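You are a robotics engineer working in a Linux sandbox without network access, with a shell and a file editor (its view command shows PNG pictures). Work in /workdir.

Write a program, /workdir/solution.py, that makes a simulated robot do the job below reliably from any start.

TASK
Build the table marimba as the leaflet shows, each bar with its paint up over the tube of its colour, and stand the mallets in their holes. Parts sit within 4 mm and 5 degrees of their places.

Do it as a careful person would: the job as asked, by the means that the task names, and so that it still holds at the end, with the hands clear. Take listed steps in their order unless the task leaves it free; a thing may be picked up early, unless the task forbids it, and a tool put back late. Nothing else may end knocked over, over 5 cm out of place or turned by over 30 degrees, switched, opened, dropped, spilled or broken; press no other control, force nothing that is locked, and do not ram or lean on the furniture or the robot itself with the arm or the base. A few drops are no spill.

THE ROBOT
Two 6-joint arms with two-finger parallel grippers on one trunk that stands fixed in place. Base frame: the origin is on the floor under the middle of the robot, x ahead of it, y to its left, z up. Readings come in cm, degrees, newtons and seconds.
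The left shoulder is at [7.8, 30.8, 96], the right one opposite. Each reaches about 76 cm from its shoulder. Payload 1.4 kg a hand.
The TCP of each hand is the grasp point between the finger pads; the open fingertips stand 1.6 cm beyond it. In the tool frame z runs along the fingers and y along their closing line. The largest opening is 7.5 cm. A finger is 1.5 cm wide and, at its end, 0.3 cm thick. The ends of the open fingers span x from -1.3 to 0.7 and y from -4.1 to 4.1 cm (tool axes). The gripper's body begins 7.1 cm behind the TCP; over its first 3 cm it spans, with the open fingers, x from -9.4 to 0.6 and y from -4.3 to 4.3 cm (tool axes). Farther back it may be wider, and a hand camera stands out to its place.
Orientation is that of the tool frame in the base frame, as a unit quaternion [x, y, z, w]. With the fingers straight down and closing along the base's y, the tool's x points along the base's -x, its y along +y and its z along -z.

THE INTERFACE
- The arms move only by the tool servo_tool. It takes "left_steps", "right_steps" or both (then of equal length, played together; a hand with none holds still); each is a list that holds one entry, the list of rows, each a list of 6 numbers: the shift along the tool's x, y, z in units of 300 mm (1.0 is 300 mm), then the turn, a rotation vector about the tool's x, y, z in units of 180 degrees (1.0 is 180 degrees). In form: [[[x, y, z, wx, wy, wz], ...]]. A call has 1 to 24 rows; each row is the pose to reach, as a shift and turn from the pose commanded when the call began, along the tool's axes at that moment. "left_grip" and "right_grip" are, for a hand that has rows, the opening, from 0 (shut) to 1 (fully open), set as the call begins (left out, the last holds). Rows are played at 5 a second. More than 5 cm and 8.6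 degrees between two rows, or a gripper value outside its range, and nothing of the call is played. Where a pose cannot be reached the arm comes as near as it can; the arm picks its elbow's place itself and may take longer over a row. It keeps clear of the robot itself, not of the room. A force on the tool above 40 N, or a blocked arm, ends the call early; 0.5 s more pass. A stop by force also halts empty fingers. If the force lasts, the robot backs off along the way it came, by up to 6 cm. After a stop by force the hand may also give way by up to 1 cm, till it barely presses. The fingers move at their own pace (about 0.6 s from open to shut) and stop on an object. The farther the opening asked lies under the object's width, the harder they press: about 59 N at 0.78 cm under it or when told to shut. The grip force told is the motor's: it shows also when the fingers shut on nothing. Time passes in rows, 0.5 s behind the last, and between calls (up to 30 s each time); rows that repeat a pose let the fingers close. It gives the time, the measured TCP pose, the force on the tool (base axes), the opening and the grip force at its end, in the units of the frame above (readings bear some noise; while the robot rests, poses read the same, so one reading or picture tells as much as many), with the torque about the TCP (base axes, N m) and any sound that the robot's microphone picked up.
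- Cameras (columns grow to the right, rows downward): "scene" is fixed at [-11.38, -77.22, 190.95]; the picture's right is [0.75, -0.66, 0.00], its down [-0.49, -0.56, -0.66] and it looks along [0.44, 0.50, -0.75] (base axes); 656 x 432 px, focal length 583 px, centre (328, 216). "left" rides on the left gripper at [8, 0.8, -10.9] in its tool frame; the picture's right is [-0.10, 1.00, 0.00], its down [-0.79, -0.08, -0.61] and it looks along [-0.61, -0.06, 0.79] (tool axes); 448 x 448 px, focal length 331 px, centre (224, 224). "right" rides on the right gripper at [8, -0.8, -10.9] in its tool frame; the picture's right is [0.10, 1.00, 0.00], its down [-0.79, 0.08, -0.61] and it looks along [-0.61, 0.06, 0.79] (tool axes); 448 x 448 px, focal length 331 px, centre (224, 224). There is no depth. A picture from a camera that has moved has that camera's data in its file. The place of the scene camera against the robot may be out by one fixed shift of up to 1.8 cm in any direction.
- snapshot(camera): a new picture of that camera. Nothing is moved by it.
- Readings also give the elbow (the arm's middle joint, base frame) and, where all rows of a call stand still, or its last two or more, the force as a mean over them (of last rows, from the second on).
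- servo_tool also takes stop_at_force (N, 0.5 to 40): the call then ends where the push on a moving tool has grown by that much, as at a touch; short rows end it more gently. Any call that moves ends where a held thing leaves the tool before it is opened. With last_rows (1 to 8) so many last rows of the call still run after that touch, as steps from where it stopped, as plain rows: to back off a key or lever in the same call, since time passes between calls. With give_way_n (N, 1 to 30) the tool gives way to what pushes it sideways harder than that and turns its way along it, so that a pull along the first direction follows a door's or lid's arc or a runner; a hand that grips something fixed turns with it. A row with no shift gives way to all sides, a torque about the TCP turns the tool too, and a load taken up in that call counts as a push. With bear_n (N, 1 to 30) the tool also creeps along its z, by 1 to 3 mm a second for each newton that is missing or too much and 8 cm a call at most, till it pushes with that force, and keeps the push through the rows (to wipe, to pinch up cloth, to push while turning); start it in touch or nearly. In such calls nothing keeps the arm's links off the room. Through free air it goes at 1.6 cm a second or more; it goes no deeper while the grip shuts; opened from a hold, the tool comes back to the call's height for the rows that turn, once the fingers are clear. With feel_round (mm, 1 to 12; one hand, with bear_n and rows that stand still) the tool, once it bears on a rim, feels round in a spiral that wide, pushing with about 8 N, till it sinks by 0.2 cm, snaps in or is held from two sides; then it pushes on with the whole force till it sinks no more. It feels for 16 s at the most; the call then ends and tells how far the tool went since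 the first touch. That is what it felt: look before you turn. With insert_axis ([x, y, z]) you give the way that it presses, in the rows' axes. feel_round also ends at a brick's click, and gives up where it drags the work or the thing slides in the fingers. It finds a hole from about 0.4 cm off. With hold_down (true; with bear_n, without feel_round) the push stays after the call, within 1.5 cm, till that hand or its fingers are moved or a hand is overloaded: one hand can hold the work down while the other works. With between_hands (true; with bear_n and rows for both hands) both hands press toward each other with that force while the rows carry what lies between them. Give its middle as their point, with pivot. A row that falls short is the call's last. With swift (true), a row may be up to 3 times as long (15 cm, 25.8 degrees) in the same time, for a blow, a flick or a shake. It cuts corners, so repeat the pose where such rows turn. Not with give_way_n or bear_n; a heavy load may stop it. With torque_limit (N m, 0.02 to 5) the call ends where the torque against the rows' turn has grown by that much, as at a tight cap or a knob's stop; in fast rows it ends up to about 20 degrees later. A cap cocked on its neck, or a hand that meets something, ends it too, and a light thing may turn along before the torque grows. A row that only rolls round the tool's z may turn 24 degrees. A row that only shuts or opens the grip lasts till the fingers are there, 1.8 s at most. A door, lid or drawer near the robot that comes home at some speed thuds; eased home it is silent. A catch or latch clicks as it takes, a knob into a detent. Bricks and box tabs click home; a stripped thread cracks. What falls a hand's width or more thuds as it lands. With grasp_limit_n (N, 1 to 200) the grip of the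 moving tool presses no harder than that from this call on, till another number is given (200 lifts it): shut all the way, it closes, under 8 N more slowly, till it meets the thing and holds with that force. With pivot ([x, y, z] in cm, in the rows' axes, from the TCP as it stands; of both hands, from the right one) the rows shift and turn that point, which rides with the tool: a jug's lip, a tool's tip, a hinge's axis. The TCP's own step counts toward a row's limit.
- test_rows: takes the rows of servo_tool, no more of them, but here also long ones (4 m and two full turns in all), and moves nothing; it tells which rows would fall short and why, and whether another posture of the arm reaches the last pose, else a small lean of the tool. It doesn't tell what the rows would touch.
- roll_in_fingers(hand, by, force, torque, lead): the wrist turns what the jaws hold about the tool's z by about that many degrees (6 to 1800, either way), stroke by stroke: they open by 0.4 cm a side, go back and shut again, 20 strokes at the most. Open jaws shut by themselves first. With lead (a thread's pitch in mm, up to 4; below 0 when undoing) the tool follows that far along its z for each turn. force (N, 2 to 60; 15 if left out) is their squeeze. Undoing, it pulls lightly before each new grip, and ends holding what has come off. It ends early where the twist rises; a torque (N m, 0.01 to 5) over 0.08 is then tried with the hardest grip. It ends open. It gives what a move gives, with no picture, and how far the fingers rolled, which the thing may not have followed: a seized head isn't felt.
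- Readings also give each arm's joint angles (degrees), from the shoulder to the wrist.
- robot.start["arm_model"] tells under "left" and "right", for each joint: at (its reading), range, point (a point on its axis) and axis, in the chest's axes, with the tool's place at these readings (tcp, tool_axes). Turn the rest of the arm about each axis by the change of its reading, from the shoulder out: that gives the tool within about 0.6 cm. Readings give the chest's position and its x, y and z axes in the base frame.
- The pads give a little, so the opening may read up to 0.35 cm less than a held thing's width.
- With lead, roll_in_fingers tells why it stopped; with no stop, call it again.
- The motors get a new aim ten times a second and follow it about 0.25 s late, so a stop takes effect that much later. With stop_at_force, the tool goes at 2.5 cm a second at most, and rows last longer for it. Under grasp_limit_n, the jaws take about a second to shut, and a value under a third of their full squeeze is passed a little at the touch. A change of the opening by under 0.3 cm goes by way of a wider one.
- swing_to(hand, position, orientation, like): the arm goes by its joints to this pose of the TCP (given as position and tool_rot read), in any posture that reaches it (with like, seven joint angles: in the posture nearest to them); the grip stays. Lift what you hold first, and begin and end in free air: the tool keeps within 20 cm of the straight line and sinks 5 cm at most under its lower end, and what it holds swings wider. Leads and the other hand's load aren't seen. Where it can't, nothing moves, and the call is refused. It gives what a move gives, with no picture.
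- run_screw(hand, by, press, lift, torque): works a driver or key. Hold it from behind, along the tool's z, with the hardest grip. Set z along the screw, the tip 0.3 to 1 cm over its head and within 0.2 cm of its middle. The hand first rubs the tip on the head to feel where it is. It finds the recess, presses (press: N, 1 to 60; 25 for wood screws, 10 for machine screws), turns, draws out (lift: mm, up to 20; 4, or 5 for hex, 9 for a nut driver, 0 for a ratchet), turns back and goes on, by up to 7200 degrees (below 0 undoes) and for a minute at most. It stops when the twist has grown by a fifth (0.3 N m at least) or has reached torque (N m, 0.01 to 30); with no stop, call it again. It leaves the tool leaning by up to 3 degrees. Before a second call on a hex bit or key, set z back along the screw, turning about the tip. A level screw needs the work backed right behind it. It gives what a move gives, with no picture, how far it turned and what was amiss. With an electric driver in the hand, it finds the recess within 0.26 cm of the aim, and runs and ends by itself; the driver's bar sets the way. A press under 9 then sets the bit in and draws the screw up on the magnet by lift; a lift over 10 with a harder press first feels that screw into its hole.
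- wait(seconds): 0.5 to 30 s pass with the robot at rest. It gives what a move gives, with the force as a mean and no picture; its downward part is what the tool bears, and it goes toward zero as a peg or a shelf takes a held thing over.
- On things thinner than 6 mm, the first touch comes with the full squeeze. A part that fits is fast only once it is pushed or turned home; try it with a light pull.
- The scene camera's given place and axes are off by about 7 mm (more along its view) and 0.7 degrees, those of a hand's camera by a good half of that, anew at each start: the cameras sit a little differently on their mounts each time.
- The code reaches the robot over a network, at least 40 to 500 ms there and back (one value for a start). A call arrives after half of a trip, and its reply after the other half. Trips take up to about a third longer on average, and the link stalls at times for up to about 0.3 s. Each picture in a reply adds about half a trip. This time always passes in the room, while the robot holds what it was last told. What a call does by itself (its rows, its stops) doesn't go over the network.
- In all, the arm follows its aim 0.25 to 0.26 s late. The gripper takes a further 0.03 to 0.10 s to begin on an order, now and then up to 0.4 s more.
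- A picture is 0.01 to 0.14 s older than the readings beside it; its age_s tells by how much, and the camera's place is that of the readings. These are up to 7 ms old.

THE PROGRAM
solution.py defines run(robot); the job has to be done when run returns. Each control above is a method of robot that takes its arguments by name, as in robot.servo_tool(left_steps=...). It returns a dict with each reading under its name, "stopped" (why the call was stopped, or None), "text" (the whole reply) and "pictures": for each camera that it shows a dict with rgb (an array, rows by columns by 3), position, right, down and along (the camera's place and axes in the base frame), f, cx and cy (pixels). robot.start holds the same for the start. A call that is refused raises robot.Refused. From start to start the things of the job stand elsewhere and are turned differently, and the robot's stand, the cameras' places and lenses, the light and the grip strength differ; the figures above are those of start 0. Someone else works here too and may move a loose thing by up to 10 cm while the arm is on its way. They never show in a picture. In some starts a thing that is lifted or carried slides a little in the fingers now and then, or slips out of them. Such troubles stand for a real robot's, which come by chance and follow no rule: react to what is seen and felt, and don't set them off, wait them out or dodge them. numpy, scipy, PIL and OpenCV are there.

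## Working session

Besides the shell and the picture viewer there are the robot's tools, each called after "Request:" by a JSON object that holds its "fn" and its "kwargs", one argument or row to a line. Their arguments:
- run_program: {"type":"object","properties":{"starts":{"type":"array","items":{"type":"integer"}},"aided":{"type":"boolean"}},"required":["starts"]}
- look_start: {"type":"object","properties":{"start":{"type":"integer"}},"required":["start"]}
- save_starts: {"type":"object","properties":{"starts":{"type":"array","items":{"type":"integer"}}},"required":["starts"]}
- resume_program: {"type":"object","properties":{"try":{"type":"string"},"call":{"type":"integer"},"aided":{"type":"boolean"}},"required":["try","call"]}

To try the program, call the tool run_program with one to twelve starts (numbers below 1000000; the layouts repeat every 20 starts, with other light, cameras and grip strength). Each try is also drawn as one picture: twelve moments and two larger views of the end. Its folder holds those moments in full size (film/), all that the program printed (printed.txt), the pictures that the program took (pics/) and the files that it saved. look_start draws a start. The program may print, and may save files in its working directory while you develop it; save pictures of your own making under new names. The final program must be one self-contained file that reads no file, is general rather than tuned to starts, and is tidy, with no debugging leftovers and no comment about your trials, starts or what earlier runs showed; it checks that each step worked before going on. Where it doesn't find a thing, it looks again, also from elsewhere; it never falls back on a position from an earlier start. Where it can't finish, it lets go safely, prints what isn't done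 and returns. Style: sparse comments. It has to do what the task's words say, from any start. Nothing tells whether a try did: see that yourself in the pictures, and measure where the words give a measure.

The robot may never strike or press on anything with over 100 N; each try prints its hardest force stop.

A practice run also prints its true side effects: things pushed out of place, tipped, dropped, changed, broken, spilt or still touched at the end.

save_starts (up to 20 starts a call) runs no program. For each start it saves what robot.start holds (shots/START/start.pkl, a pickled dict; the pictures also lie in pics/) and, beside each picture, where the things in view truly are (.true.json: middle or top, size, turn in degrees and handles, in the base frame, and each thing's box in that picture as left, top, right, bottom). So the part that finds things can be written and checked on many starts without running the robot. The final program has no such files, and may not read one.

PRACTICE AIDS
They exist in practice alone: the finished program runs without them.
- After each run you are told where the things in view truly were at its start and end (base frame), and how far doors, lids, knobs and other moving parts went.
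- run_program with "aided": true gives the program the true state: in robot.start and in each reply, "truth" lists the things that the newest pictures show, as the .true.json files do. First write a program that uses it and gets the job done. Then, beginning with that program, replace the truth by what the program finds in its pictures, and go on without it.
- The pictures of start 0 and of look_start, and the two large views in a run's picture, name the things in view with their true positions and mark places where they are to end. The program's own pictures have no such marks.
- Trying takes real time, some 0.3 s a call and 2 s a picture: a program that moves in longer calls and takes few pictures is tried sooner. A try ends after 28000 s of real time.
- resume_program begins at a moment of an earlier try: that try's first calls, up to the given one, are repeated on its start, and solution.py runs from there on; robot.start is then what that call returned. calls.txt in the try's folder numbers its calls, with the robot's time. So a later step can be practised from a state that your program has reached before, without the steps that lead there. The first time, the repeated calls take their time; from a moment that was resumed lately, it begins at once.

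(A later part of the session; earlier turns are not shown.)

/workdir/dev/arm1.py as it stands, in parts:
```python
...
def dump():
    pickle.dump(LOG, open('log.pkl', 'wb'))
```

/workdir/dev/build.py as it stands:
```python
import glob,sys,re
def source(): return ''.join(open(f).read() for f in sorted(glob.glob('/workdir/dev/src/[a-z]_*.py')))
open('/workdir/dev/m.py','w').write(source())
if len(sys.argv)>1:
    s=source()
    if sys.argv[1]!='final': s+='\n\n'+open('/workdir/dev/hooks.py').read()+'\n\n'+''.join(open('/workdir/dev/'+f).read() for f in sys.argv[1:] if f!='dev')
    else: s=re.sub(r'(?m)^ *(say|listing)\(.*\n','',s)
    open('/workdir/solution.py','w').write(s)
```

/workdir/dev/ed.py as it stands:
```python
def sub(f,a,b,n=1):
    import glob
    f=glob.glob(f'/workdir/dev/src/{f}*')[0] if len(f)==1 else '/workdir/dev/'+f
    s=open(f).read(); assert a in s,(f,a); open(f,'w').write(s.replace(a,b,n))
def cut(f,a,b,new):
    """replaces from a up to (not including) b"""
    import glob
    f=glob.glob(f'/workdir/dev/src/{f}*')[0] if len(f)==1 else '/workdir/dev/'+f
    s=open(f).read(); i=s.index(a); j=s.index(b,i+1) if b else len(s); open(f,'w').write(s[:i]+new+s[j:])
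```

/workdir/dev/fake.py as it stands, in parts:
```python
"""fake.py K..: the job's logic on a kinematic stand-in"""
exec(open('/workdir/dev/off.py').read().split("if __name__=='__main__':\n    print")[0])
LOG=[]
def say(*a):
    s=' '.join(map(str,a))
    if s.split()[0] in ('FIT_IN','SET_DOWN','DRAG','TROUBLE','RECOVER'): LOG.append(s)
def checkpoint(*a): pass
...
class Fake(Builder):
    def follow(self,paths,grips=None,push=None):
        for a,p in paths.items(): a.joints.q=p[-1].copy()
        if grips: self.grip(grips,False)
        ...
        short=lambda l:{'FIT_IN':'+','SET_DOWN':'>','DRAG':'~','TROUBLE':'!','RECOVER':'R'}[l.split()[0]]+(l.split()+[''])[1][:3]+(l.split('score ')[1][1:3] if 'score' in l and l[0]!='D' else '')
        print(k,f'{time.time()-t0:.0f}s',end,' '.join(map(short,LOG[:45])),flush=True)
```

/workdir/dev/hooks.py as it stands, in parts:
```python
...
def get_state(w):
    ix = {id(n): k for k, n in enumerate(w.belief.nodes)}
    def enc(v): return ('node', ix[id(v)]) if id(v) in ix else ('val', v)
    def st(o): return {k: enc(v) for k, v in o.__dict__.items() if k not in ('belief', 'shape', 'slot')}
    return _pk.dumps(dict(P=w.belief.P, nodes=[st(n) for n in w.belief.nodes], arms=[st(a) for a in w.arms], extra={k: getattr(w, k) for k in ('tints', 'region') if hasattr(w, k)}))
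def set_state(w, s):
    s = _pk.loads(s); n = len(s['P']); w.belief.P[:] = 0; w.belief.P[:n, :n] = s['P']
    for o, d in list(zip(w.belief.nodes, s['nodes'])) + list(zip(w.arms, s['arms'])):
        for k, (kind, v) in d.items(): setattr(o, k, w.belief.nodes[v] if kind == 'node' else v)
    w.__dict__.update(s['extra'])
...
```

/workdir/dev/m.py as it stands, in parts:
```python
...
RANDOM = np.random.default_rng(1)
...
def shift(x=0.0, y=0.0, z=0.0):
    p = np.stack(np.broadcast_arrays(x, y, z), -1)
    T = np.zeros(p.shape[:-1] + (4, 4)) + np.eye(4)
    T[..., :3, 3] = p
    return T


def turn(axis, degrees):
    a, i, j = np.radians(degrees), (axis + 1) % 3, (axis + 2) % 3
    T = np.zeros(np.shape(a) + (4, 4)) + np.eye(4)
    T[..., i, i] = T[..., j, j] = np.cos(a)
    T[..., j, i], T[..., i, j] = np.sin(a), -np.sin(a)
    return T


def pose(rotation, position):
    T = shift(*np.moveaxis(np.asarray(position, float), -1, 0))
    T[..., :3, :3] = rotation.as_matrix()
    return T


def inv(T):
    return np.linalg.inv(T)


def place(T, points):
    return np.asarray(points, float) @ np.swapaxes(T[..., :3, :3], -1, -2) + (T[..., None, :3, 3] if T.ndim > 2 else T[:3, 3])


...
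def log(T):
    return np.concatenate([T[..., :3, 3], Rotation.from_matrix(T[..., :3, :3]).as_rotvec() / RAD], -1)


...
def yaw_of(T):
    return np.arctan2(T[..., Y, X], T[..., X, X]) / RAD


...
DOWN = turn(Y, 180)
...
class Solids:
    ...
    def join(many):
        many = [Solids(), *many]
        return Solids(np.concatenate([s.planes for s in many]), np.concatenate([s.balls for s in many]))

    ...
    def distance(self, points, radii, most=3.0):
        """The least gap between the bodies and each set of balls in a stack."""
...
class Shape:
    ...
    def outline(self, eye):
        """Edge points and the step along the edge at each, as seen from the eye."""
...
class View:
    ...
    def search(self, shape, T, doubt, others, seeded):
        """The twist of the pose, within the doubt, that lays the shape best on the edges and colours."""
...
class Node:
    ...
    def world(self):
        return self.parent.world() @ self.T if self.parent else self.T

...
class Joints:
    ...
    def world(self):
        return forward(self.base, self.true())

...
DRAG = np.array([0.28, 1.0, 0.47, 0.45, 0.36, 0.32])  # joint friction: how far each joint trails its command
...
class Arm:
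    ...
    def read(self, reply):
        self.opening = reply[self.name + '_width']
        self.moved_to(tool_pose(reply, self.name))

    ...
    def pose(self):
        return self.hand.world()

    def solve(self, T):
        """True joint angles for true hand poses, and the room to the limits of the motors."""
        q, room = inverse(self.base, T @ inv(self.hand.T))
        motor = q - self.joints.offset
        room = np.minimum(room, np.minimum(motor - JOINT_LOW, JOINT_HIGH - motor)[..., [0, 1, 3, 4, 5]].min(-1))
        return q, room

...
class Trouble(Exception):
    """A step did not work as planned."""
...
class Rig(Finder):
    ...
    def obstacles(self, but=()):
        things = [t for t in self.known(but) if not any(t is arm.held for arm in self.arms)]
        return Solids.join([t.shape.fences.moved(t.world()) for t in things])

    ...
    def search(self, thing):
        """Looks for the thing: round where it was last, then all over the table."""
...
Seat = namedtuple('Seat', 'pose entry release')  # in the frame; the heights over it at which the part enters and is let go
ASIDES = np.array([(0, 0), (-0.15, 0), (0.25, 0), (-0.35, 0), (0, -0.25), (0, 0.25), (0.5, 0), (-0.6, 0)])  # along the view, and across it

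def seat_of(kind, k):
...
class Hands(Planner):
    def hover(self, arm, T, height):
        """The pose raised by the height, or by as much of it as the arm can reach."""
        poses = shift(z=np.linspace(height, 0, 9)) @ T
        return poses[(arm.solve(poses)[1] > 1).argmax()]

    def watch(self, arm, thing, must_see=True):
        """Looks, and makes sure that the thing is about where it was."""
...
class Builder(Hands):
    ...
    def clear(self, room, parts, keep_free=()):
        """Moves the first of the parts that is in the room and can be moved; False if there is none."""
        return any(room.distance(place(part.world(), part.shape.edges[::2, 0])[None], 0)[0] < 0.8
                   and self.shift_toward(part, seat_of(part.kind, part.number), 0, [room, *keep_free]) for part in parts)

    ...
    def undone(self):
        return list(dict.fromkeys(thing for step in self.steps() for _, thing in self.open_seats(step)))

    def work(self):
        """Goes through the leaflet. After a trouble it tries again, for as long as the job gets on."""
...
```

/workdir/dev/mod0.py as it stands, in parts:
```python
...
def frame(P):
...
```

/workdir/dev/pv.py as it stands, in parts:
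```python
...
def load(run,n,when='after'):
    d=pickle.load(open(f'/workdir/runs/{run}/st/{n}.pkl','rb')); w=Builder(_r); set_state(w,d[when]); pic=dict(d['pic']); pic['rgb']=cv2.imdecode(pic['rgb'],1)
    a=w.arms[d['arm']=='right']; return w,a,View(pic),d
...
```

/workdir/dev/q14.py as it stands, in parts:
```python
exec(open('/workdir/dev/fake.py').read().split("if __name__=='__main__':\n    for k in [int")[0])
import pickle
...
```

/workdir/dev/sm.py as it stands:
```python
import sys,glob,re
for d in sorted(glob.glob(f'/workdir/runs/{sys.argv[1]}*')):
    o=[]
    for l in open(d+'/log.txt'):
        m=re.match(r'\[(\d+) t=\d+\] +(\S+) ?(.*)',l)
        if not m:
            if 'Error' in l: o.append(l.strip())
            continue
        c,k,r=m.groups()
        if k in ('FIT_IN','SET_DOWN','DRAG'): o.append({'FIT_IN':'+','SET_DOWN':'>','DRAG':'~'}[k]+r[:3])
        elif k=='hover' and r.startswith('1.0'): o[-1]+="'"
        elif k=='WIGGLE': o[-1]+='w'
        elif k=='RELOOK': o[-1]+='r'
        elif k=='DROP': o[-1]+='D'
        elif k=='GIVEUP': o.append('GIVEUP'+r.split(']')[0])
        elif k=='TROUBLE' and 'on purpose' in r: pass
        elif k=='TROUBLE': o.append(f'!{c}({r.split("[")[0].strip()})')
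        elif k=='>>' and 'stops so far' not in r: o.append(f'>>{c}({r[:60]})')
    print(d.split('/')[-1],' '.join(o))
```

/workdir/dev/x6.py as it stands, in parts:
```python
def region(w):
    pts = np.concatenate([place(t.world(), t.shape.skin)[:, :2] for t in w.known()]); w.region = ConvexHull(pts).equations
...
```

```bash
cd /workdir/dev; cat > q15.py <<'EOF'
import glob,re,sys,numpy as np
np.set_printoptions(precision=2,suppress=True,linewidth=200)
rows=[]
for f in sorted(sum((glob.glob(f'/workdir/runs/{p}_*/log.txt') for p in sys.argv[1:]),[])):
    cur=None
    for l in open(f):
        if 'CHECKPOINT' in l: cur=None
        m=re.search(r'\[(\d+) .*FIT_IN mallet at \[(.*?)\] (\w+) score (\S+) tilt (\d+) hold \[(.*?)\] goal \[(.*?)\] yaw (\S+)',l)
        if m: cur=dict(run=f.split('/')[3],arm=m[3][0],tilt=int(m[5]),x=float(m[7].split()[0]),yaw=float(m[8]),tries=[])
        elif cur:
            m=re.search(r'(DOWN|WIGGLE) mallet \((.*?)\) \[(.*?)\]',l)
            if m: cur['tries'].append((m[1][0],np.array(m[3].split(),float)))
            m=re.search(r'DEEP \[(.*?)\]',l)
            if m:
                d=np.array(m[1].split(),float); rows.append((cur,d))
                print(cur['run'],cur['arm'],cur['tilt'],cur['x'],cur['yaw'],len(cur['tries']),'in',cur['tries'][-1][1],'deep',d,'fails',[ (t[1][:2]-cur['tries'][-1][1][:2]).round(2).tolist() for t in cur['tries'][:-1]][:4])
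for a in 'lr':
    v=np.array([c['tries'][-1][1][:2] for c,d in rows if c['arm']==a and abs(c['yaw'])<40]); print(a,len(v),v.mean(0),v.std(0))
EOF
python q15.py 028 032 033 | cut -c1-170
```

```text
028_start120 l 64 64.69 -17.0 2 in [-0.01  0.07 -0.98] deep [-0.01 -0.13 -0.04] fails [[0.02, 0.01]]
028_start120 r 64 59.51 2.0 2 in [-0.09 -0.02 -0.98] deep [ 0.06  0.   -0.07] fails [[0.14, -0.04]]
028_start121 r 64 64.42 15.0 6 in [ 0.11  0.25 -1.18] deep [0.13 0.21 0.55] fails [[0.08, -0.16], [0.15, -0.11], [0.07, -0.52], [0.07, -0.26]]
028_start121 l 64 61.2 -25.0 1 in [-0.18  0.1  -0.61] deep [-0.06  0.12 -0.02] fails []
028_start122 r 64 62.74 23.0 1 in [-0.06  0.03 -0.64] deep [ 0.02 -0.01 -0.15] fails []
028_start122 l 79 60.49 -7.0 1 in [-0.14  0.11 -0.5 ] deep [ 0.04 -0.01  0.17] fails []
028_start123 l 64 66.0 -30.0 1 in [-0.17  0.   -0.72] deep [ 0.    0.06 -0.05] fails []
028_start123 r 64 59.0 10.0 2 in [ 0.07  0.04 -0.78] deep [ 0.14 -0.05 -0.  ] fails [[-0.06, -0.05]]
028_start124 l 89 61.03 -54.0 2 in [-0.07  0.08 -1.53] deep [-0.03  0.08 -0.07] fails [[0.19, -0.15]]
028_start124 r 94 65.27 86.0 1 in [-0.09 -0.07 -0.89] deep [-0.01 -0.05  0.09] fails []
028_start125 l 64 63.17 -13.0 1 in [-0.04  0.05 -0.74] deep [ 0.02 -0.   -0.12] fails []
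028_start125 r 79 61.34 67.0 1 in [-0.04 -0.13 -0.78] deep [-0.02  0.13  0.94] fails []
028_start126 l 64 59.53 -16.0 1 in [-0.19  0.06 -0.86] deep [-0.05  0.05 -0.11] fails []
028_start126 r 64 62.38 14.0 1 in [-0.11 -0.04 -0.81] deep [-0.05  0.   -0.18] fails []
028_start129 l 64 64.18 -13.0 1 in [-0.16 -0.04 -0.71] deep [-0.    0.01 -0.1 ] fails []
028_start129 r 64 62.12 7.0 1 in [ 0.01  0.04 -0.52] deep [ 0.07 -0.03 -0.08] fails []
028_start130 l 64 64.18 -16.0 2 in [-0.17  0.19 -0.95] deep [-0.07 -0.05 -0.16] fails [[0.61, 0.06]]
028_start130 r 69 59.9 24.0 7 in [-0.21 -0.06 -0.58] deep [0.29 0.15 0.79] fails [[0.42, 0.24], [0.39, 0.21], [0.52, 0.04], [0.43, 0.16]]
028_start133 l 64 58.98 -17.0 1 in [-0.16  0.18 -0.97] deep [-0.01  0.02 -0.1 ] fails []
028_start133 r 64 67.75 23.0 2 in [ 0.05  0.03 -0.92] deep [0.13 0.08 0.19] fails [[-0.07, -0.06]]
028_start135 r 64 67.41 16.0 2 in [ 0.11  0.25 -0.89] deep [0.22 0.11 0.42] fails [[-0.3, -0.09]]
028_start135 l 64 63.18 -14.0 3 in [-0.25  0.14 -1.01] deep [-0.12  0.09  0.01] fails [[0.47, -0.17], [0.55, -0.18]]
032_start128 l 64 57.63 -21.0 2 in [-0.01 -0.05 -0.82] deep [ 0.1  -0.08 -0.04] fails [[0.32, -0.06]]
032_start128 l 64 56.91 9.0 12 in [ 0.2   0.08 -1.33] deep [0.26 0.06 0.39] fails [[-0.06, -0.22], [0.01, -0.08], [-0.14, -0.1], [0.1, -0.09]]
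032_start131 l 64 64.79 -16.0 2 in [-0.11 -0.01 -1.32] deep [-0.08 -0.15 -0.13] fails [[0.42, 0.06]]
032_start131 r 64 60.28 74.0 9 in [-0.11 -0.34 -0.69] deep [-0.07  0.24  2.09] fails [[0.14, 0.45], [0.21, 0.52], [0.25, 0.44], [0.12, 0.49]]
032_start132 r 64 60.48 13.0 2 in [ 0.03  0.01 -0.69] deep [0.07 0.   0.17] fails [[-0.1, 0.02]]
032_start132 l 64 65.63 -17.0 2 in [-0.16  0.02 -1.47] deep [-0.09 -0.13 -0.14] fails [[0.15, -0.12]]
032_start134 l 84 65.07 -75.0 1 in [-0.04  0.09 -0.78] deep [ 0.05  0.08 -0.02] fails []
032_start134 r 94 61.38 64.0 1 in [-0.08 -0.02 -0.76] deep [ 0.   -0.06  0.07] fails []
032_start136 l 89 59.39 -66.0 2 in [-0.02  0.06 -1.44] deep [ 0.04 -0.1   0.05] fails [[0.19, 0.08]]
032_start136 r 89 62.06 74.0 2 in [-0.08 -0.06 -0.99] deep [-0.14 -0.04 -0.18] fails [[0.18, 0.13]]
032_start137 l 89 61.77 -52.0 1 in [-0.13  0.23 -1.06] deep [-0.07  0.14 -0.12] fails []
032_start137 r 94 66.99 88.0 9 in [-0.11 -0.23 -0.64] deep [ 0.2  -0.19  0.89] fails [[0.11, 0.34], [0.35, 0.27], [0.13, 0.34], [0.2, 0.18]]
032_start138 r 79 62.62 34.0 1 in [-0.1  -0.07 -0.5 ] deep [-0.09  0.05 -0.02] fails []
032_start138 l 94 59.94 -76.0 2 in [ 0.04 -0.03 -1.03] deep [ 0.17 -0.09  0.25] fails [[-0.03, 0.04]]
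032_start139 l 64 58.81 -6.0 2 in [-0.18  0.01 -1.08] deep [-0.04  0.01 -0.1 ] fails [[0.43, -0.12]]
032_start139 r 64 61.7 14.0 3 in [-0.18  0.01 -0.71] deep [-0.07  0.11 -0.15] fails [[0.28, -0.08], [0.4, -0.18]]
032_start145 l 64 63.13 -13.0 4 in [-0.2   0.01 -1.37] deep [-0.14  0.1  -0.21] fails [[0.44, 0.03], [0.54, 0.05], [0.17, -0.08]]
032_start145 r 79 61.44 67.0 1 in [-0.01 -0.05 -0.63] deep [-0.01  0.15  1.37] fails []
032_start147 r 64 61.64 12.0 1 in [-0.09 -0.04 -0.76] deep [ 0.06  0.04 -0.13] fails []
032_start147 l 64 66.82 -17.0 1 in [-0.07 -0.03 -0.62] deep [ 0.05  0.06 -0.05] fails []
032_start150 l 64 64.09 -16.0 1 in [-0.03 -0.02 -1.17] deep [0.18 0.02 0.14] fails []
032_start150 l 74 60.08 -16.0 1 in [ 0.07  0.02 -1.12] deep [ 0.05 -0.04  0.24] fails []
033_start142 r 64 62.85 13.0 1 in [-0.26  0.13 -0.73] deep [-0.21  0.08 -0.19] fails []
033_start142 l 84 60.65 -27.0 1 in [-0.1   0.14 -0.57] deep [0.12 0.06 0.32] fails []
033_start144 l 89 60.91 -54.0 2 in [-0.09  0.21 -1.07] deep [-0.07 -0.04 -0.19] fails [[0.01, 0.01]]
033_start144 r 94 65.33 87.0 2 in [-0.08 -0.12 -1.17] deep [-0.05  0.07 -0.23] fails [[0.03, -0.21]]
033_start148 l 69 57.55 -11.0 1 in [-0.18 -0.01 -0.64] deep [-0.08  0.11 -0.11] fails []
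033_start148 l 64 57.01 9.0 2 in [-0.17  0.01 -1.19] deep [-0.18  0.12 -0.09] fails [[0.22, -0.29]]
033_start151 l 64 64.64 -16.0 1 in [-0.17  0.02 -0.73] deep [-0.08  0.07 -0.07] fails []
033_start151 r 64 60.28 24.0 1 in [-0.24 -0.12 -0.76] deep [-0.09 -0.   -0.16] fails []
033_start156 r 89 61.9 34.0 1 in [-0.15 -0.06 -0.56] deep [ 0.02 -0.12 -0.11] fails []
033_start156 l 89 59.26 -66.0 1 in [-0.01  0.11 -0.78] deep [ 0.05  0.04 -0.08] fails []
033_start157 l 89 61.79 -53.0 1 in [-0.07  0.2  -0.57] deep [-0.04  0.06 -0.11] fails []
033_start157 r 94 67.02 78.0 1 in [-0.07 -0.2  -0.59] deep [ 0.06 -0.19  0.07] fails []
033_start158 r 84 62.41 33.0 2 in [-0.29 -0.12 -1.05] deep [-0.04  0.    0.31] fails [[0.13, -0.02]]
033_start158 l 94 59.97 -76.0 1 in [ 0.01  0.1  -0.5 ] deep [0.17 0.06 0.06] fails []
033_start165 l 79 63.05 -23.0 2 in [-0.29  0.22 -1.13] deep [-0.15  0.19 -0.29] fails [[0.26, -0.12]]
033_start165 l 64 61.25 -33.0 1 in [-0.2   0.26 -0.81] deep [-0.21  0.12 -0.08] fails []
033_start167 r 64 61.75 12.0 2 in [ 0.05  0.02 -0.82] deep [ 0.1  -0.03 -0.04] fails [[-0.09, -0.02]]
033_start167 l 64 66.97 -7.0 1 in [-0.3  -0.19 -0.58] deep [-0.11 -0.03  0.02] fails []
033_start170 l 64 64.19 -16.0 1 in [-0.17 -0.02 -0.53] deep [-0.07  0.06 -0.06] fails []
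033_start170 l 89 59.87 14.0 3 in [-0.12 -0.05 -0.75] deep [-0.1   0.02 -0.14] fails [[-0.06, -0.22], [0.16, -0.28]]
033_start175 r 69 67.48 17.0 12 in [-0.12  0.19 -0.73] deep [0.1  0.22 1.  ] fails [[-0.09, -0.31], [0.16, -0.25], [-0.11, -0.3], [0.01, -0.33]]
033_start175 l 64 62.94 -14.0 1 in [-0.17  0.13 -0.6 ] deep [-0.02  0.11 -0.09] fails []
l 29 [-0.13  0.05] [0.1  0.09]
r 19 [-0.08  0.02] [0.12 0.11]
```

```bash
cd /workdir/dev; cat > e_.py <<'EOF'
from ed import *
sub('h', "ASIDES = np.array([(0, 0), (-0.15, 0), (0.25, 0), (-0.35, 0), (0, -0.25), (0, 0.25), (0.5, 0), (-0.6, 0)])  # along the view, and across it",
 "ASIDES = np.array([(0, 0), (-0.15, 0), (0.1, 0.3), (0.1, -0.3), (0.3, 0), (-0.35, 0),  # along the view, and across it\n                   (-0.1, 0.45), (-0.1, -0.45), (0.55, 0), (-0.6, 0)])")
EOF
python e_.py; python build.py
cat > fk3.py <<'EOF'
"""fk3.py SEED RUN..: planner fuzz from the first checkpoint after the rails"""
exec(open('/workdir/dev/fake.py').read().split("if __name__=='__main__':\n    for k in [int")[0])
import pickle,re,zlib
class Fuzz(Fake):
    def free(s,t,T):
        return s.obstacles([t]).distance(place(s.table.world()@T,t.shape.outline(np.array([0,99.,0]))[0])[None],0)[0]>.1
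    def drag(s,bar,st):
        T0=bar.T; Fake.drag(s,bar,st)
        for _ in range(10):
            T=shift(*s.rng.normal(size=2)*.6)@bar.T@turn(Z,s.rng.normal()*9)
            if s.free(bar,T): bar.T=T; break
    def take(s,thing,plans):
        if thing.kind=='bar' and s.rng.random()<.1:
            for _ in range(30):
                a=s.rng.uniform(0,6.3); d=s.rng.uniform(3,10)
                T=shift(d*np.cos(a),d*np.sin(a))@thing.T@turn(Z,s.rng.normal()*15)
                if s.free(thing,T) and (place(T,thing.shape.skin)[:,:2]@s.region[:,:2].T+s.region[:,2]).max()<1:
                    thing.T=T; s.doubted=[]; raise Trouble(f'{thing.name[:3]} moved')
        Fake.take(s,thing,plans)
seed=int(sys.argv[1])
for run_ in sys.argv[2:]:
    ck=None
    for l in open(f'/workdir/runs/{run_}/log.txt'):
        if 'CHECKPOINT' in l: ck=l.split()[3]
        if re.search(r'(FIT_IN|SET_DOWN|DRAG) \w+ bar',l): break
    w=Fuzz(_r); set_state(w,pickle.load(open(f'/workdir/runs/{run_}/ck/{ck}.pkl','rb')))
    w.rng=np.random.default_rng(seed+zlib.crc32(run_.encode())); RANDOM=np.random.default_rng(w.rng.integers(1e9)); LOG.clear(); t0=time.time()
    try: w.work(); end=[t.name for t in w.undone()] or 'ok'
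    except Exception as e:
        end=repr(e); pickle.dump(get_state(w),open(f'/tmp/stuck_{seed}_{run_}.pkl','wb'))
    short=lambda l:{'FIT_IN':'+','SET_DOWN':'>','DRAG':'~','TROUBLE':'!','RECOVER':''}[l.split()[0]]+(l.split()+[''])[1][:3]
    print(run_,f'{time.time()-t0:.0f}s',end,' '.join(map(short,LOG[:70])),flush=True)
EOF
A=$(cd ../runs; ls -d 033_* 032_* | grep -v 155); B=$(cd ../runs; ls -d 028_* 033_*| grep -v 127)
export OMP_NUM_THREADS=1 OPENBLAS_NUM_THREADS=1
nohup python fk3.py 1 $(echo $A | tr ' ' '\n' | sort -r) > /tmp/fz1.txt 2>&1 &
nohup python fk3.py 2 $B > /tmp/fz2.txt 2>&1 &
sleep 560; cat /tmp/fz1.txt /tmp/fz2.txt
```

```text
033_start175 117s ok >yel +yel >pur ~red +red ~gre +gre >whi ~blu >blu ~ora >ora +ora +whi +blu +pur +tea +mal +mal
033_start170 79s Trouble('the left arm cannot reach that far') +yel >pur !pur  ~red +red ~gre +gre >whi ~blu >blu ~ora >ora +ora +whi +pur !no  +pur !the  !the  !the  !the  !the  !the  !the  !the  !the
033_start167 173s ok +yel >pur ~red >red +red >whi ~blu >blu ~ora ~ora >ora +ora ~gre ~gre ~gre +gre +whi +blu +pur +tea +mal +mal
028_start120 128s ok +yel >pur ~red +red >whi ~blu >blu ~ora ~ora ~gre +gre !gre  +gre !gre  +gre !gre  +gre >ora +ora +whi +blu +tea >pur !pur  >pur +pur +mal >mal +mal
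028_start121 125s ok +yel >pur ~red +red ~gre +gre >tea >whi ~blu >blu ~ora >ora !ora  >ora +ora +blu +whi +tea +pur +mal +mal
028_start122 206s ok +yel >pur ~red +red >whi ~blu >blu ~ora ~ora >ora +ora ~gre +gre +whi +blu +tea !tea  +tea >pur +pur +mal >mal +mal
```

```bash
cd /workdir/dev; sed -e 's/^    print(run_,f/    print("\\n".join(" ".join(l.split())[:200] for l in LOG[-24:]))\n    print(run_,f/' fk3.py > fk4.py; OMP_NUM_THREADS=1 python fk4.py 1 033_start170; cat /tmp/fz1.txt /tmp/fz2.txt | cut -c1-220
```

```text
SET_DOWN orange bar at [ 68.22 -25.23 74.09] yaw -147 right score 0.40 tilt 40 hold [ 1.25 -0. 1.78] goal [48. 6. 74.15] yaw -90
FIT_IN orange bar at [48.1 6.57 74.15] left score 0.48 tilt 35 hold [0. 0. 1.83] goal [63.5 19.9 87.15] yaw -6
FIT_IN white bar at [ 44.28 -13.51 74.15] right score 0.96 tilt 45 hold [0. 0. 1.72] goal [60.57 -6.34 87.17] yaw -6
FIT_IN purple bar at [52.92 49.14 74.15] left score 0.31 tilt 45 hold [-1.25 0. 1.72] goal [61.06 -1.96 87.16] yaw -6
TROUBLE no free way for the left arm ['fit_in:1639', 'carry:1614', 'travel:1235']
RECOVER
FIT_IN purple bar at [51.84 50.14 74.15] left score 0.36 tilt 45 hold [-2.5 0. 1.72] goal [61.06 -1.96 87.16] yaw -6
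TROUBLE the left arm cannot reach that far ['fit_in:1641', 'insert:1574', 'line_up:1557', 'lower:21', 'lower:1547', 'glide:1129']
RECOVER
TROUBLE the left arm cannot reach that far ['recover:1884', 'lift:1515', 'glide:1129']
RECOVER
TROUBLE the left arm cannot reach that far ['recover:1884', 'lift:1515', 'glide:1129']
RECOVER
TROUBLE the left arm cannot reach that far ['recover:1884', 'lift:1515', 'glide:1129']
RECOVER
TROUBLE the left arm cannot reach that far ['recover:1884', 'lift:1515', 'glide:1129']
RECOVER
TROUBLE the left arm cannot reach that far ['recover:1884', 'lift:1515', 'glide:1129']
RECOVER
TROUBLE the left arm cannot reach that far ['recover:1884', 'lift:1515', 'glide:1129']
RECOVER
TROUBLE the left arm cannot reach that far ['recover:1884', 'lift:1515', 'glide:1129']
RECOVER
TROUBLE the left arm cannot reach that far ['recover:1884', 'lift:1515', 'glide:1129']
033_start170 256s Trouble('the left arm cannot reach that far') +yel >pur !pur  ~red +red ~gre +gre >whi ~blu >blu ~ora >ora +ora +whi +pur !no  +pur !the  !the  !the  !the  !the  !the  !the  !the  !the
033_start175 117s ok >yel +yel >pur ~red +red ~gre +gre >whi ~blu >blu ~ora >ora +ora +whi +blu +pur +tea +mal +mal
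033_start170 79s Trouble('the left arm cannot reach that far') +yel >pur !pur  ~red +red ~gre +gre >whi ~blu >blu ~ora >ora +ora +whi +pur !no  +pur !the  !the  !the  !the  !the  !the  !the  !the  !the
033_start167 173s ok +yel >pur ~red >red +red >whi ~blu >blu ~ora ~ora >ora +ora ~gre ~gre ~gre +gre +whi +blu +pur +tea +mal +mal
033_start165 199s ok +yel !yel  +yel >pur ~red +red >whi ~blu >blu ~ora >ora +ora ~gre +gre +whi +pur +blu >tea +tea +mal +mal
033_start158 246s ok +yel >pur ~red +red >whi ~blu >blu ~ora >ora +ora ~gre +gre +whi +blu +pur !pur  +tea >pur +pur +mal +mal
028_start120 128s ok +yel >pur ~red +red >whi ~blu >blu ~ora ~ora ~gre +gre !gre  +gre !gre  +gre !gre  +gre >ora +ora +whi +blu +tea >pur !pur  >pur +pur +mal >mal +mal
028_start121 125s ok +yel >pur ~red +red ~gre +gre >tea >whi ~blu >blu ~ora >ora !ora  >ora +ora +blu +whi +tea +pur +mal +mal
028_start122 206s ok +yel >pur ~red +red >whi ~blu >blu ~ora ~ora >ora +ora ~gre +gre +whi +blu +tea !tea  +tea >pur +pur +mal >mal +mal
028_start123 230s ok +yel >pur ~red ~red +red >whi ~blu >blu ~ora ~ora ~ora >ora +ora ~gre +gre +whi +blu +tea >pur +pur +mal +mal
```

```bash
cd /workdir/dev; cat > q16.py <<'EOF'
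exec(open('/workdir/dev/fake.py').read().split("if __name__=='__main__':\n    for k in [int")[0])
import pickle
w=Fake(_r); set_state(w,pickle.load(open('/tmp/stuck_1_033_start170.pkl','rb')))
a=w.arms[0]; print(a.held.name,a.held.world()[:3,3],yaw_of(a.held.world()),a.pose()[:3,3],a.solve(a.pose()),a.joints.offset)
seat=w.frame.world()@seat_of('bar',6).pose
for h in (0,1,2,3,3.5,4,5):
    print(h,a.solve(shift(z=h)@seat@inv(a.held.T)), a.solve(shift(z=h)@seat@turn(Z,180)@inv(a.held.T))[1])
EOF
python q16.py
```

```text
purple bar [61.38 -0.37 88.19] -2.8290737269856496 [60.26 -0.26 88.94] (array([-31.21,  68.59,   9.93,  65.74,  14.02,  25.47]), np.float64(0.9675959136512446)) [ 2.47  0.89 -0.45  1.84 -3.63  4.23]
0 (array([-33.83,  65.12,  20.61,  56.24,  17.65,  21.23]), np.float64(4.161384533028851)) -120.43480016943039
1 (array([-33.83,  65.8 ,  17.01,  59.17,  17.65,  21.23]), np.float64(2.8376070379006535)) -121.31446006699304
2 (array([-33.83,  67.15,  12.04,  62.79,  17.65,  21.23]), np.float64(1.423242002334355)) -122.25781847695077
3 (array([-33.83,  71.97,   0.  ,  70.01,  17.65,  21.23]), np.float64(-0.08022180571309434)) -123.26440269794756
3.5 (array([-33.83,  71.44,   0.  ,  70.53,  17.65,  21.23]), np.float64(-0.864884394341594)) -123.79124948009863
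4 (array([-33.83,  70.92,   0.  ,  71.06,  17.65,  21.23]), np.float64(-1.6712373745449938)) -124.33371349003681
5 (array([-33.83,  69.89,   0.  ,  72.09,  17.65,  21.23]), np.float64(-3.3482063479441493)) -125.46522624241734
```

```bash
cd /workdir/dev; cat /tmp/fz1.txt /tmp/fz2.txt | cut -c1-220 | tail -n 9; pkill -f fk3.py; cat > e_.py <<'EOF'
from ed import *
sub('h', """        return poses[(arm.solve(poses)[1] > 1).argmax()]

    def watch""", """        return poses[np.r_[arm.solve(poses[:-1])[1] > 1, True].argmax()]

    def watch""")
EOF
python e_.py; python build.py; sed -i 's/a.joints.q=p\[-1\].copy()/a.joints.q=p[-1]-a.joints.offset; a.joints.play=0./' fake.py; grep -n "joints.q" fake.py
A=$(cd ../runs; ls -d 033_* 032_* | grep -v 155); B=$(cd ../runs; ls -d 028_* 033_*| grep -v 127)
export OMP_NUM_THREADS=1 OPENBLAS_NUM_THREADS=1
nohup python fk3.py 1 $(echo $A | tr ' ' '\n' | sort -r | tail -n +2) > /tmp/fz1.txt 2>&1 &
nohup python fk3.py 2 $(echo $B | tr ' ' '\n' | tail -n +5) > /tmp/fz2.txt 2>&1 &
sleep 550; cat /tmp/fz1.txt /tmp/fz2.txt
```

```text
033_start175 117s ok >yel +yel >pur ~red +red ~gre +gre >whi ~blu >blu ~ora >ora +ora +whi +blu +pur +tea +mal +mal
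033_start170 79s Trouble('the left arm cannot reach that far') +yel >pur !pur  ~red +red ~gre +gre >whi ~blu >blu ~ora >ora +ora +whi +pur !no  +pur !the  !the  !the  !the  !the  !the  !the  !the  !the
033_start167 173s ok +yel >pur ~red >red +red >whi ~blu >blu ~ora ~ora >ora +ora ~gre ~gre ~gre +gre +whi +blu +pur +tea +mal +mal
033_start165 199s ok +yel !yel  +yel >pur ~red +red >whi ~blu >blu ~ora >ora +ora ~gre +gre +whi +pur +blu >tea +tea +mal +mal
033_start158 246s ok +yel >pur ~red +red >whi ~blu >blu ~ora >ora +ora ~gre +gre +whi +blu +pur !pur  +tea >pur +pur +mal +mal
028_start120 128s ok +yel >pur ~red +red >whi ~blu >blu ~ora ~ora ~gre +gre !gre  +gre !gre  +gre !gre  +gre >ora +ora +whi +blu +tea >pur !pur  >pur +pur +mal >mal +mal
028_start121 125s ok +yel >pur ~red +red ~gre +gre >tea >whi ~blu >blu ~ora >ora !ora  >ora +ora +blu +whi +tea +pur +mal +mal
028_start122 206s ok +yel >pur ~red +red >whi ~blu >blu ~ora ~ora >ora +ora ~gre +gre +whi +blu +tea !tea  +tea >pur +pur +mal >mal +mal
028_start123 230s ok +yel >pur ~red ~red +red >whi ~blu >blu ~ora ~ora ~ora >ora +ora ~gre +gre +whi +blu +tea >pur +pur +mal +mal
11:        for a,p in paths.items(): a.joints.q=p[-1]-a.joints.offset; a.joints.play=0.
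033_start170 216s ok +yel >pur !pur  ~red +red ~gre +gre >whi ~blu >blu ~ora >ora +ora +whi +pur >blu +blu >tea !tea  >tea +tea !tea  >tea +tea +mal +mal
033_start167 179s ok +yel >pur ~red >red +red >whi ~blu >blu ~ora ~ora >ora +ora ~gre ~gre ~gre +gre +whi +pur +tea >blu +blu +mal +mal
028_start124 213s ok +yel >pur ~red +red >whi ~blu >blu ~ora >ora +ora ~gre +gre +whi !whi  +whi +blu >pur +pur >tea +tea +mal +mal
028_start125 169s ok +yel >pur ~red +red >whi ~blu >blu ~ora >ora +ora ~gre +gre +whi +blu +pur >tea +tea +mal +mal
028_start126 166s ok +yel !yel  +yel >pur ~red +red ~gre +gre >whi !whi  >whi !whi  >whi ~blu >blu ~ora >ora +ora +whi +blu +tea +pur +mal +mal
```

```bash
cd /workdir/dev; python sm.py 033 | grep -o "033_start[0-9]*\|![0-9]*([^)]*)" | grep -v "no way to mount" | tr '\n' ' '; echo; awk -F'[][]' '{split($2,a," "); if (a[1]>=452 && a[1]<=476) print}' ../runs/033_start165/log.txt | cut -c1-230; echo; awk -F'[][]' '{split($2,a," "); if (a[1]>=66 && a[1]<=82) print}' ../runs/033_start165/log.txt | cut -c1-260
```

```text
033_start142 !564(the white bar has moved) 033_start144 !421(an arm was stopped on its way) 033_start148 !389(an arm was stopped on its way) !436(an arm was stopped on its way) 033_start151 !406(an arm was stopped on its way) !583(an arm was stopped on its way) 033_start154 033_start156 033_start157 033_start158 !144(the purple tube has moved) !339(an arm was stopped on its way) !394(an arm was stopped on its way) !629(an arm was stopped on its way) 033_start165 !73(the green tube is not in sight) !466(the white bar is not between the fingers) 033_start167 033_start170 !347(the red bar is not in sight) 033_start175 !362(the purple bar has moved) !833(the mallet does not go in) 
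[452 t=840] mv left n=3 to [61.71 22.38 92.67] err [ 0.05 -0.07  0.45] dq [-0.1  -0.37 -0.18  0.08  0.12  0.01] last [-0.04 -1.32  0.64  0.69  0.02  0.03] F [ 2.2 -0.2 -0.4] w 4.39 
[453 t=840] PIC 186 left at [61.77 22.25 93.1 ] corr [-0.03 -0.01  0.04  0.05 -0.06  0.05] 0.2s +frame 83 e0.99 c0.0/0.0/0 s0 | +red bar 143 e0.90 c0.5/1.0/12 s4 | +yellow bar 142 e0.91 c1.0/1.0/10 s0 | +rail 81 e0.83 c1.0/1.0/5 s
[453 t=840] RESULT red bar [-0.06  0.11  0.17 -0.21  0.67  0.1 ]
[453 t=840] CHECKPOINT 453 advance
[453 t=840] SET_DOWN white bar at [ 55.95 -29.91  74.33] yaw 91 right score 0.51 tilt 25 hold [0.   0.   1.88] goal [ 44.   -34.    74.34] yaw -75
[454 t=851] mv left n=17 to [ 29.99  42.01 100.03] err [ 0.15 -0.    0.27] dq [-0.04 -0.67 -0.04 -0.41 -0.18 -0.07] last [ 0.45 -0.48  0.44  0.53 -0.04 -0.2 ] F [ 0.6 -0.2  0.9] w 4.39 
[455 t=856] mv right n=21 to [ 55.94 -29.88  81.23] err [ 0.12  0.07 -0.16] dq [ 0.16  0.42 -0.47 -0.04 -0.21 -0.14] last [ 0.21  0.51 -0.39 -0.09  0.24  0.81] F [-1.6  0.  -0.1] w 5.3 
[456 t=856] PIC 187 right at [ 55.97 -30.09  80.95] corr [ 0.31  0.13  0.01 -0.05 -0.23 -0.05] 0.3s +frame 55 e0.93 c0.0/0.0/0 s1 | +white bar 143 e0.89 c0.7/1.0/15 s4 | +teal bar 189 e0.79 c0.3/1.0/14 s2 | +blue bar 172 e0.77 c1.
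[457 t=859] mv right n=3 to [ 55.97 -29.89  78.43] err [ 0.01  0.14 -0.03] dq [ 0.14 -0.2   0.47 -0.42  0.05  0.1 ] last [ 0.06  0.47  0.83 -1.33 -0.02 -0.13] F [ 0.1 -0.2  0.2] w 5.3 
[458 t=859] PIC 188 right at [ 56.   -29.74  78.41] corr [ 0.01  0.02  0.01  0.03 -0.02 -0.08] 0.3s +frame 39 e0.85 c0.0/0.0/0 s0 | +white bar 168 e0.88 c0.5/0.8/16 s2 | +teal bar 165 e0.76 c0.1/1.0/10 s2 | +blue bar 161 e0.76 c1.
[459 t=861] mv right n=3 to [ 55.96 -29.93  77.12] err [-0.18  0.09 -0.41] dq [ 0.12  0.56 -0.15  0.15 -0.07 -0.11] last [-0.06  0.39  0.13 -0.43 -0.04 -0.04] F [-0.8  0.4  0.6] w 5.3 
[460 t=861] PIC 189 right at [ 55.82 -29.92  76.76] corr [-0.   -0.02 -0.01 -0.02  0.06 -0.03] 0.2s +frame 24 e0.84 c0.0/0.0/0 s0 | +white bar 180 e0.82 c0.5/0.7/16 s2 | +teal bar 151 e0.75 c0.3/1.0/8 s3 | +blue bar 132 e0.80 c1.0
[461 t=863] mv right n=3 to [ 55.95 -29.92  76.22] err [ 0.05 -0.01 -0.15] dq [-0.03  0.26 -0.16 -0.15  0.06 -0.18] last [-0.01  0.04  0.3  -0.5   0.02 -0.  ] F [ 0.7 -0.6  1.2] w 5.3 
[463 t=867] mv right n=4 to [ 56.   -29.91  78.07] err [ 0.19 -0.07  0.26] dq [-0.07  0.27 -1.13  0.73  0.01  0.03] last [ 0.   -0.3  -0.36  0.66  0.   -0.  ] F [ 1.2 -0.1 -1.2] w 3.5 
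[464 t=867] PIC 190 right at [ 56.16 -30.06  78.25] corr [ 0.06  0.08  0.1   0.06 -0.04 -0.01] 0.3s +frame 48 e0.77 c0.0/0.0/0 s0 | +white bar 162 e0.84 c0.4/0.7/16 s0 | +teal bar 173 e0.81 c0.3/1.0/12 s4 | +blue bar 170 e0.81 c1.
[466 t=880] mv right n=43 to [ 43.87 -34.14  78.04] err [0.17 0.06 0.02] dq [ 0.06 -0.1   0.15 -0.54  0.1  -0.15] last [ 0.    0.76  0.33 -1.08  0.   -0.  ] F [0.1 0.  0.7] w 0.0 
[466 t=880] TROUBLE the white bar is not between the fingers ['set_down:1630', 'inspect:1495', '<genexpr>:1495', 'inspect_hand:1499']
[466 t=880] RECOVER 
[468 t=883] mv right n=4 to [ 43.92 -34.05  80.86] err [0.04 0.13 0.26] dq [ 0.2  -0.23 -0.35  0.66 -0.03 -0.21] last [ 0.   -0.74 -0.46  1.21  0.    0.  ] F [-0.5  0.  -1.1] w 1.0 
[468 t=883] SEARCH white bar
[469 t=888] mv right n=17 to [ 42.59 -34.34  87.66] err [-0.02 -0.07 -0.21] dq [-0.06  0.34 -0.03 -0.06 -0.05  0.15] last [-0.07  0.2  -0.49  0.53  0.3   0.92] F [-0.5  0.4 -0.6] w 0.0 
[470 t=888] LOCATE white bar (array([ 44.07, -34.23,  74.33]), 0) 3.4 (np.int64(1), True)
[470 t=888] PIC 191 right at [ 42.81 -34.63  87.45] corr [-0.2  -0.16  0.02  0.04 -0.35 -0.07] 0.9s +frame 42 e0.99 c0.0/0.0/0 s2 | +teal bar 140 e0.76 c1.0/1.0/11 s1 | +purple bar 113 e0.77 c1.0/1.0/8 s1 | -blue bar 14 e0.97 c0.0
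[471 t=893] mv right n=11 to [ 43.57 -34.77  85.31] err [ 0.11 -0.02  0.19] dq [-0.14 -0.4   0.05 -0.16  0.33  0.32] last [ 0.17 -0.05  0.21 -0.22 -0.16  0.96] F [ 0.9 -0.3  0.3] w 0.0 
[472 t=893] PIC 192 right at [ 43.78 -34.93  85.55] corr [ 0.03 -0.13  0.04 -0.12 -0.28  0.08] 0.1s +white bar 208 e0.68 c1.0/1.0/16 s0 | +teal bar 106 e0.63 c1.0/1.0/7 s1 | +purple bar 172 e0.74 c0.8/1.0/16 s1 | +blue bar 54 e0.7
[473 t=898] mv right n=18 to [ 43.64 -33.79  85.31] err [ 0.04 -0.06 -0.04] dq [-0.03  0.65 -0.93  0.75 -0.07  0.19] last [-0.18  0.01 -0.    0.    0.19 -1.16] F [0.1 0.  0.5] w 0.0 
[474 t=898] PIC 193 right at [ 43.83 -34.07  85.37] corr [-0.18 -0.02 -0.09  0.   -0.55  0.12] 0.1s +white bar 188 e0.54 c1.0/1.0/15 s5 | +teal bar 213 e0.83 c1.0/1.0/15 s4 | -purple bar 41 e0.41 c1.0/1.0/2 s1 | +blue bar 95 e0.96
[474 t=898] LOCATE white bar (array([ 44.05, -34.23,  74.34]), 0) 13.4 (np.int64(3), True)
[474 t=898] CHECKPOINT 474 advance
[474 t=898] DRAG blue bar at [ 63.9  -29.47  74.32] yaw 97 score 0.27 n 5 push -1.3 tilt 29 q [ 6. 74. 25. 53. -3. -5.] -> [ 61.02 -30.76] 132
[475 t=916] mv right n=15 to [ 65.56 -24.15  79.88] err [-0.08 -0.    0.01] dq [-0.01 -0.49  0.96 -0.47  0.09  0.13] last [ 0.29  0.43 -0.63 -0.37 -0.14  0.51] F [-1.4  0.5  0.3] w 0.0 
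[476 t=916] PIC 194 right at [ 65.16 -24.15  79.85] corr [ 0.35  0.01 -0.08 -0.09  0.34  0.36] 0.1s +frame 51 e0.91 c0.0/0.0/0 s1 | +blue bar 199 e0.91 c0.9/1.0/11 s3 | +orange bar 225 e0.88 c0.9/1.0/14 s14

[66 t=144] mv left n=3 to [62.7  21.83 91.14] err [-0.02 -0.06 -0.05] dq [-0.07  0.22 -0.37  0.35  0.05  0.1 ] last [ 0.03 -0.12 -0.08  0.13 -0.02 -0.04] F [-0.3 -0.1 -1.6] w 3.74 
[67 t=144] PIC 31 left at [62.68 21.81 90.97] corr [ 0.04  0.06  0.12 -0.12  0.03  0.02] 0.1s +frame 283 e0.95 c0.0/0.0/0 s2 | +red tube 104 e0.95 c-0.3/-0.8/20 s0 | +green bar 20 e0.81 c0.0/0.0/0 s0
[67 t=144]   DOWN red tube (0.0, 0.0) [-0.07 -0.03 -0.56] [array([-0.3, -0.1, -1.6])]
[68 t=147] mv left n=9 to [62.65 21.79 86.74] err [-0.02 -0.02 -0.08] dq [ 0.   -0.17  0.55 -0.54 -0.08 -0.02] last [ 0.    0.14  0.47 -0.63 -0.   -0.01] F [ 0.5 -0.4  0.6] w 3.74 
[68 t=147]   DEEP [-0.05 -0.1   1.53] [array([ 0.5, -0.4,  0.6])]
[70 t=150] mv left n=3 to [61.14 21.82 88.98] err [-0.08  0.03  0.37] dq [ 0.04 -0.63  0.35  0.01 -0.06  0.06] last [-0.06 -1.45  0.82  0.63  0.03  0.05] F [-0.3 -0.1 -0.5] w 5.25 
[71 t=150] PIC 32 left at [61.05 21.89 89.4 ] corr [-0.1   0.1  -0.02 -0.07  0.18  0.16] 0.1s fing 146 e0.93 c0.0/0.0/0 s0 | +frame 379 e0.92 c0.1/0.0/4 s2 | +red tube 82 e0.96 c0.5/0.6/19 s0 | +green bar 23 e0.76 c0.5/0.5/1 s0
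[71 t=150] RESULT red tube [ 0.    0.   -0.02 -0.03  0.02 -0.  ]
[71 t=150] CHECKPOINT 71 advance
[71 t=150] FIT_IN green tube at [44.47 54.21 74.3 ] left score 1.05 tilt 40 hold [-0.57  0.1   5.88] goal [62.55  8.63 79.32] yaw -13
[72 t=156] mv left n=18 to [43.94 53.71 85.13] err [ 0.05  0.04 -0.04] dq [ 0.12  0.3  -0.53  0.56 -0.35 -0.19] last [ 0.    0.68  0.52 -1.21 -0.   -0.  ] F [-0.5  0.3  0.9] w 5.66 
[73 t=156] PIC 33 left at [43.9  53.18 85.1 ] corr [ 0.22 -0.42 -0.21  0.24  0.02 -0.29] 0.2s fing 147 e0.94 c0.0/0.0/0 s0 | -green tube 110 e0.09 c-1.0/-1.0/21 s1 | +yellow bar 101 e0.92 c1.0/1.0/6 s8 | +purple bar 123 e0.97 c0.8/1.0/10 s0 | +red bar 112 e0.8
[73 t=156] TROUBLE the green tube is not in sight ['fit_in:1637', 'take:1525', 'watch:1489']
[73 t=156] RECOVER 
[75 t=160] mv left n=3 to [43.92 53.33 87.97] err [0.08 0.24 0.46] dq [ 0.29 -0.25 -0.66  0.59 -0.2   0.05] last [ 0.   -0.95 -0.99  1.94 -0.    0.  ] F [-0.1  0.  -1.4] w 6.66 
[75 t=160] SEARCH green tube
[76 t=164] mv left n=13 to [40.99 52.75 86.99] err [-0.12  0.07 -0.03] dq [ 0.02  0.17 -0.18  0.28  0.3  -0.25] last [ 0.01  0.5  -0.85  1.06  0.02 -0.01] F [-1.9 -0.4 -0.1] w 0.0 
[77 t=164] PIC 34 left at [41.14 52.68 87.17] corr [-0.17 -0.23 -0.19  0.73 -0.13  0.13] 0.2s +green tube 74 e0.13 c-1.0/-1.0/19 s0 | +yellow bar 141 e0.85 c1.0/1.0/10 s6 | +purple bar 155 e0.92 c0.9/1.0/14 s5 | +red bar 117 e0.99 c1.0/1.0/10 s3 | +green bar 4
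[77 t=164] CHECKPOINT 77 advance
[77 t=164] FIT_IN green tube at [36.73 59.73 74.31] left score 1.05 tilt 40 hold [-0.5   0.29  5.88] goal [62.48  8.65 79.3 ] yaw 7
[78 t=169] mv left n=15 to [36.12 59.5  84.97] err [0.15 0.08 0.28] dq [ 0.04 -0.12 -0.54  0.55 -0.34 -0.35] last [ 0.17 -0.42  0.84 -1.   -0.02 -0.01] F [0.5 1.6 0.4] w 5.63 
[79 t=169] PIC 35 left at [36.23 59.19 85.02] corr [ 0.29 -0.26  0.01  0.42  0.06  0.02] 0.1s fing 147 e0.90 c0.0/0.0/0 s0 | +green tube 116 e0.92 c0.6/0.7/24 s4 | +green bar 27 e0.89 c-0.5/-0.5/4 s2
[80 t=171] mv left n=3 to [36.21 59.53 82.45] err [-0.11 -0.08 -0.23] dq [-0.02  0.2   0.24 -0.2   0.07 -0.17] last [ 0.09  1.26  0.45 -1.74 -0.01 -0.02] F [ 0.3  0.  -0.6] w 5.63 
[81 t=171] PIC 36 left at [36.12 59.37 82.3 ] corr [-0.03 -0.05 -0.03  0.1  -0.03 -0.06] 0.1s fing 147 e0.95 c0.0/0.0/0 s0 | +green tube 122 e0.92 c0.4/0.4/24 s0 | +green bar 22 e0.79 c-0.9/-0.9/3 s0
[82 t=174] mv left n=3 to [36.21 59.5  81.13] err [-0.2   0.04 -0.12] dq [ 0.11  0.15 -0.19  0.56  0.28 -0.1 ] last [-0.    0.62  0.19 -0.89  0.01  0.01] F [ 0.  -0.5  1. ] w 5.63 
```

```bash
cd /workdir/dev; awk -F'[][]' '{split($2,a," "); if (a[1]>=342 && a[1]<=353) print}' ../runs/033_start170/log.txt | cut -c1-260; grep -h "RESULT" ../runs/033_*/log.txt | python -c "
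import sys,re,numpy as np,collections
np.set_printoptions(precision=2,suppress=True)
S=collections.defaultdict(list)
for l in sys.stdin:
    m=re.search(r'RESULT (?:\w+ )?(\w+) \[(.*)\]',l); S[m[1]].append(list(map(float,m[2].split())))
for k,v in S.items(): v=np.array(v); print(k,len(v),'max',abs(v).max(0),'sd',v.std(0))
"
```

```text
[342 t=569] mv left n=3 to [44.02 35.94 76.  ] err [-0.07  0.    0.35] dq [ 0.05 -0.36 -0.3   0.92 -0.06 -0.28] last [-0.01  0.32 -0.05 -0.28  0.01 -0.01] F [-2.6  0.   1.1] w 3.49 
[344 t=572] mv left n=3 to [44.11 35.97 78.69] err [0.14 0.15 0.28] dq [ 0.04 -0.45 -0.04 -0.01  0.28 -0.01] last [-0.01 -0.9  -0.41  1.31 -0.    0.01] F [ 0.4 -0.1  0.2] w 4.42 
[345 t=572] PIC 142 left at [44.43 36.08 78.75] corr [-0.   -0.16  0.22  0.15 -0.44 -0.05] 0.1s -mallet 11 e1.00 c1.0/1.0/4 s1 | +purple bar 166 e0.87 c0.9/1.0/16 s5 | +red bar 33 e0.99 c0.5/0.5/1 s1
[345 t=572] CHECKPOINT 345 advance
[345 t=572] DRAG red bar at [63.02 46.38 74.18] yaw 86 score 0.32 n 4 push -1.3 tilt 29 q [  9.  73.  27.  53.  -6. -12.] -> [60.78 46.94] -114
[346 t=584] mv left n=21 to [64.87 38.93 79.84] err [-0.02 -0.24 -0.04] dq [-0.12 -0.2   0.49 -0.26 -0.34  0.07] last [-0.    0.15  0.89 -1.04  0.    0.  ] F [ 0.  -0.1  0.6] w 0.0 
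[347 t=584] PIC 143 left at [64.9  38.55 79.99] corr [-0.16 -0.12 -0.12 -0.06 -0.02 -0.27] 0.2s +frame 64 e0.92 c0.0/0.0/0 s3 | -red bar 150 e0.18 c-0.8/-1.0/9 s1 | +green bar 153 e0.93 c0.7/1.0/10 s4
[347 t=584] TROUBLE the red bar is not in sight ['drag:1781', 'watch:1489']
[347 t=584] RECOVER 
[349 t=587] mv left n=3 to [64.88 38.6  82.83] err [-0.1  -0.13 -0.06] dq [-0.08 -0.75  1.62 -0.84 -0.1  -0.01] last [ 0.    0.16 -2.35  2.18  0.    0.  ] F [-1.3 -1.2  0. ] w 0.99 
[349 t=587] SEARCH red bar
[350 t=590] mv left n=10 to [55.23 44.58 84.89] err [0.02 0.12 0.06] dq [ 0.14 -0.45  0.75 -0.79 -0.04  0.11] last [ 0.2  -0.52  0.81 -0.08  0.16  0.3 ] F [-0.8  0.  -0.8] w 0.0 
[351 t=590] PIC 144 left at [55.25 44.57 85.11] corr [-0.02 -0.13 -0.11  0.22  0.04 -0.09] 0.2s +red bar 240 e0.31 c-0.9/-1.0/16 s2 | +green bar 108 e0.86 c0.9/1.0/12 s2 | ?+red bar 191 e0.94 c1.0/1.0/14 s0
[351 t=590] CHECKPOINT 351 advance
[351 t=590] DRAG red bar at [66.54 52.23 74.21] yaw 88 score 0.33 n 5 push -1.3 tilt 41 q [ 15.  74.  30.  36.  -9. -11.] -> [62.78 53.59] -127
[352 t=597] mv left n=9 to [68.28 44.64 79.71] err [ 0.12 -0.04  0.03] dq [-0.09 -0.07  0.22 -0.5   0.18  0.31] last [-0.06  0.74 -0.75 -0.67 -0.32 -0.38] F [-3.1 -0.1  0.6] w 0.0 
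[353 t=597] PIC 145 left at [68.48 44.54 79.86] corr [-0.16 -0.04 -0.02  0.11  0.18 -0.2 ] 0.1s +red bar 164 e0.90 c0.8/1.0/9 s1 | +green bar 229 e0.94 c0.5/0.5/15 s1
tube 96 max [0.08 0.09 0.05 0.41 0.42 0.  ] sd [0.02 0.03 0.02 0.16 0.16 0.  ]
rail 24 max [0.08 0.06 0.04 0.08 0.71 0.17] sd [0.02 0.03 0.02 0.03 0.28 0.05]
bar 91 max [0.21 0.15 0.22 0.51 0.89 0.5 ] sd [0.12 0.06 0.03 0.18 0.47 0.14]
mallet 22 max [0.05 0.17 0.11 1.38 3.26 0.01] sd [0.02 0.07 0.04 0.47 1.04 0.  ]
```

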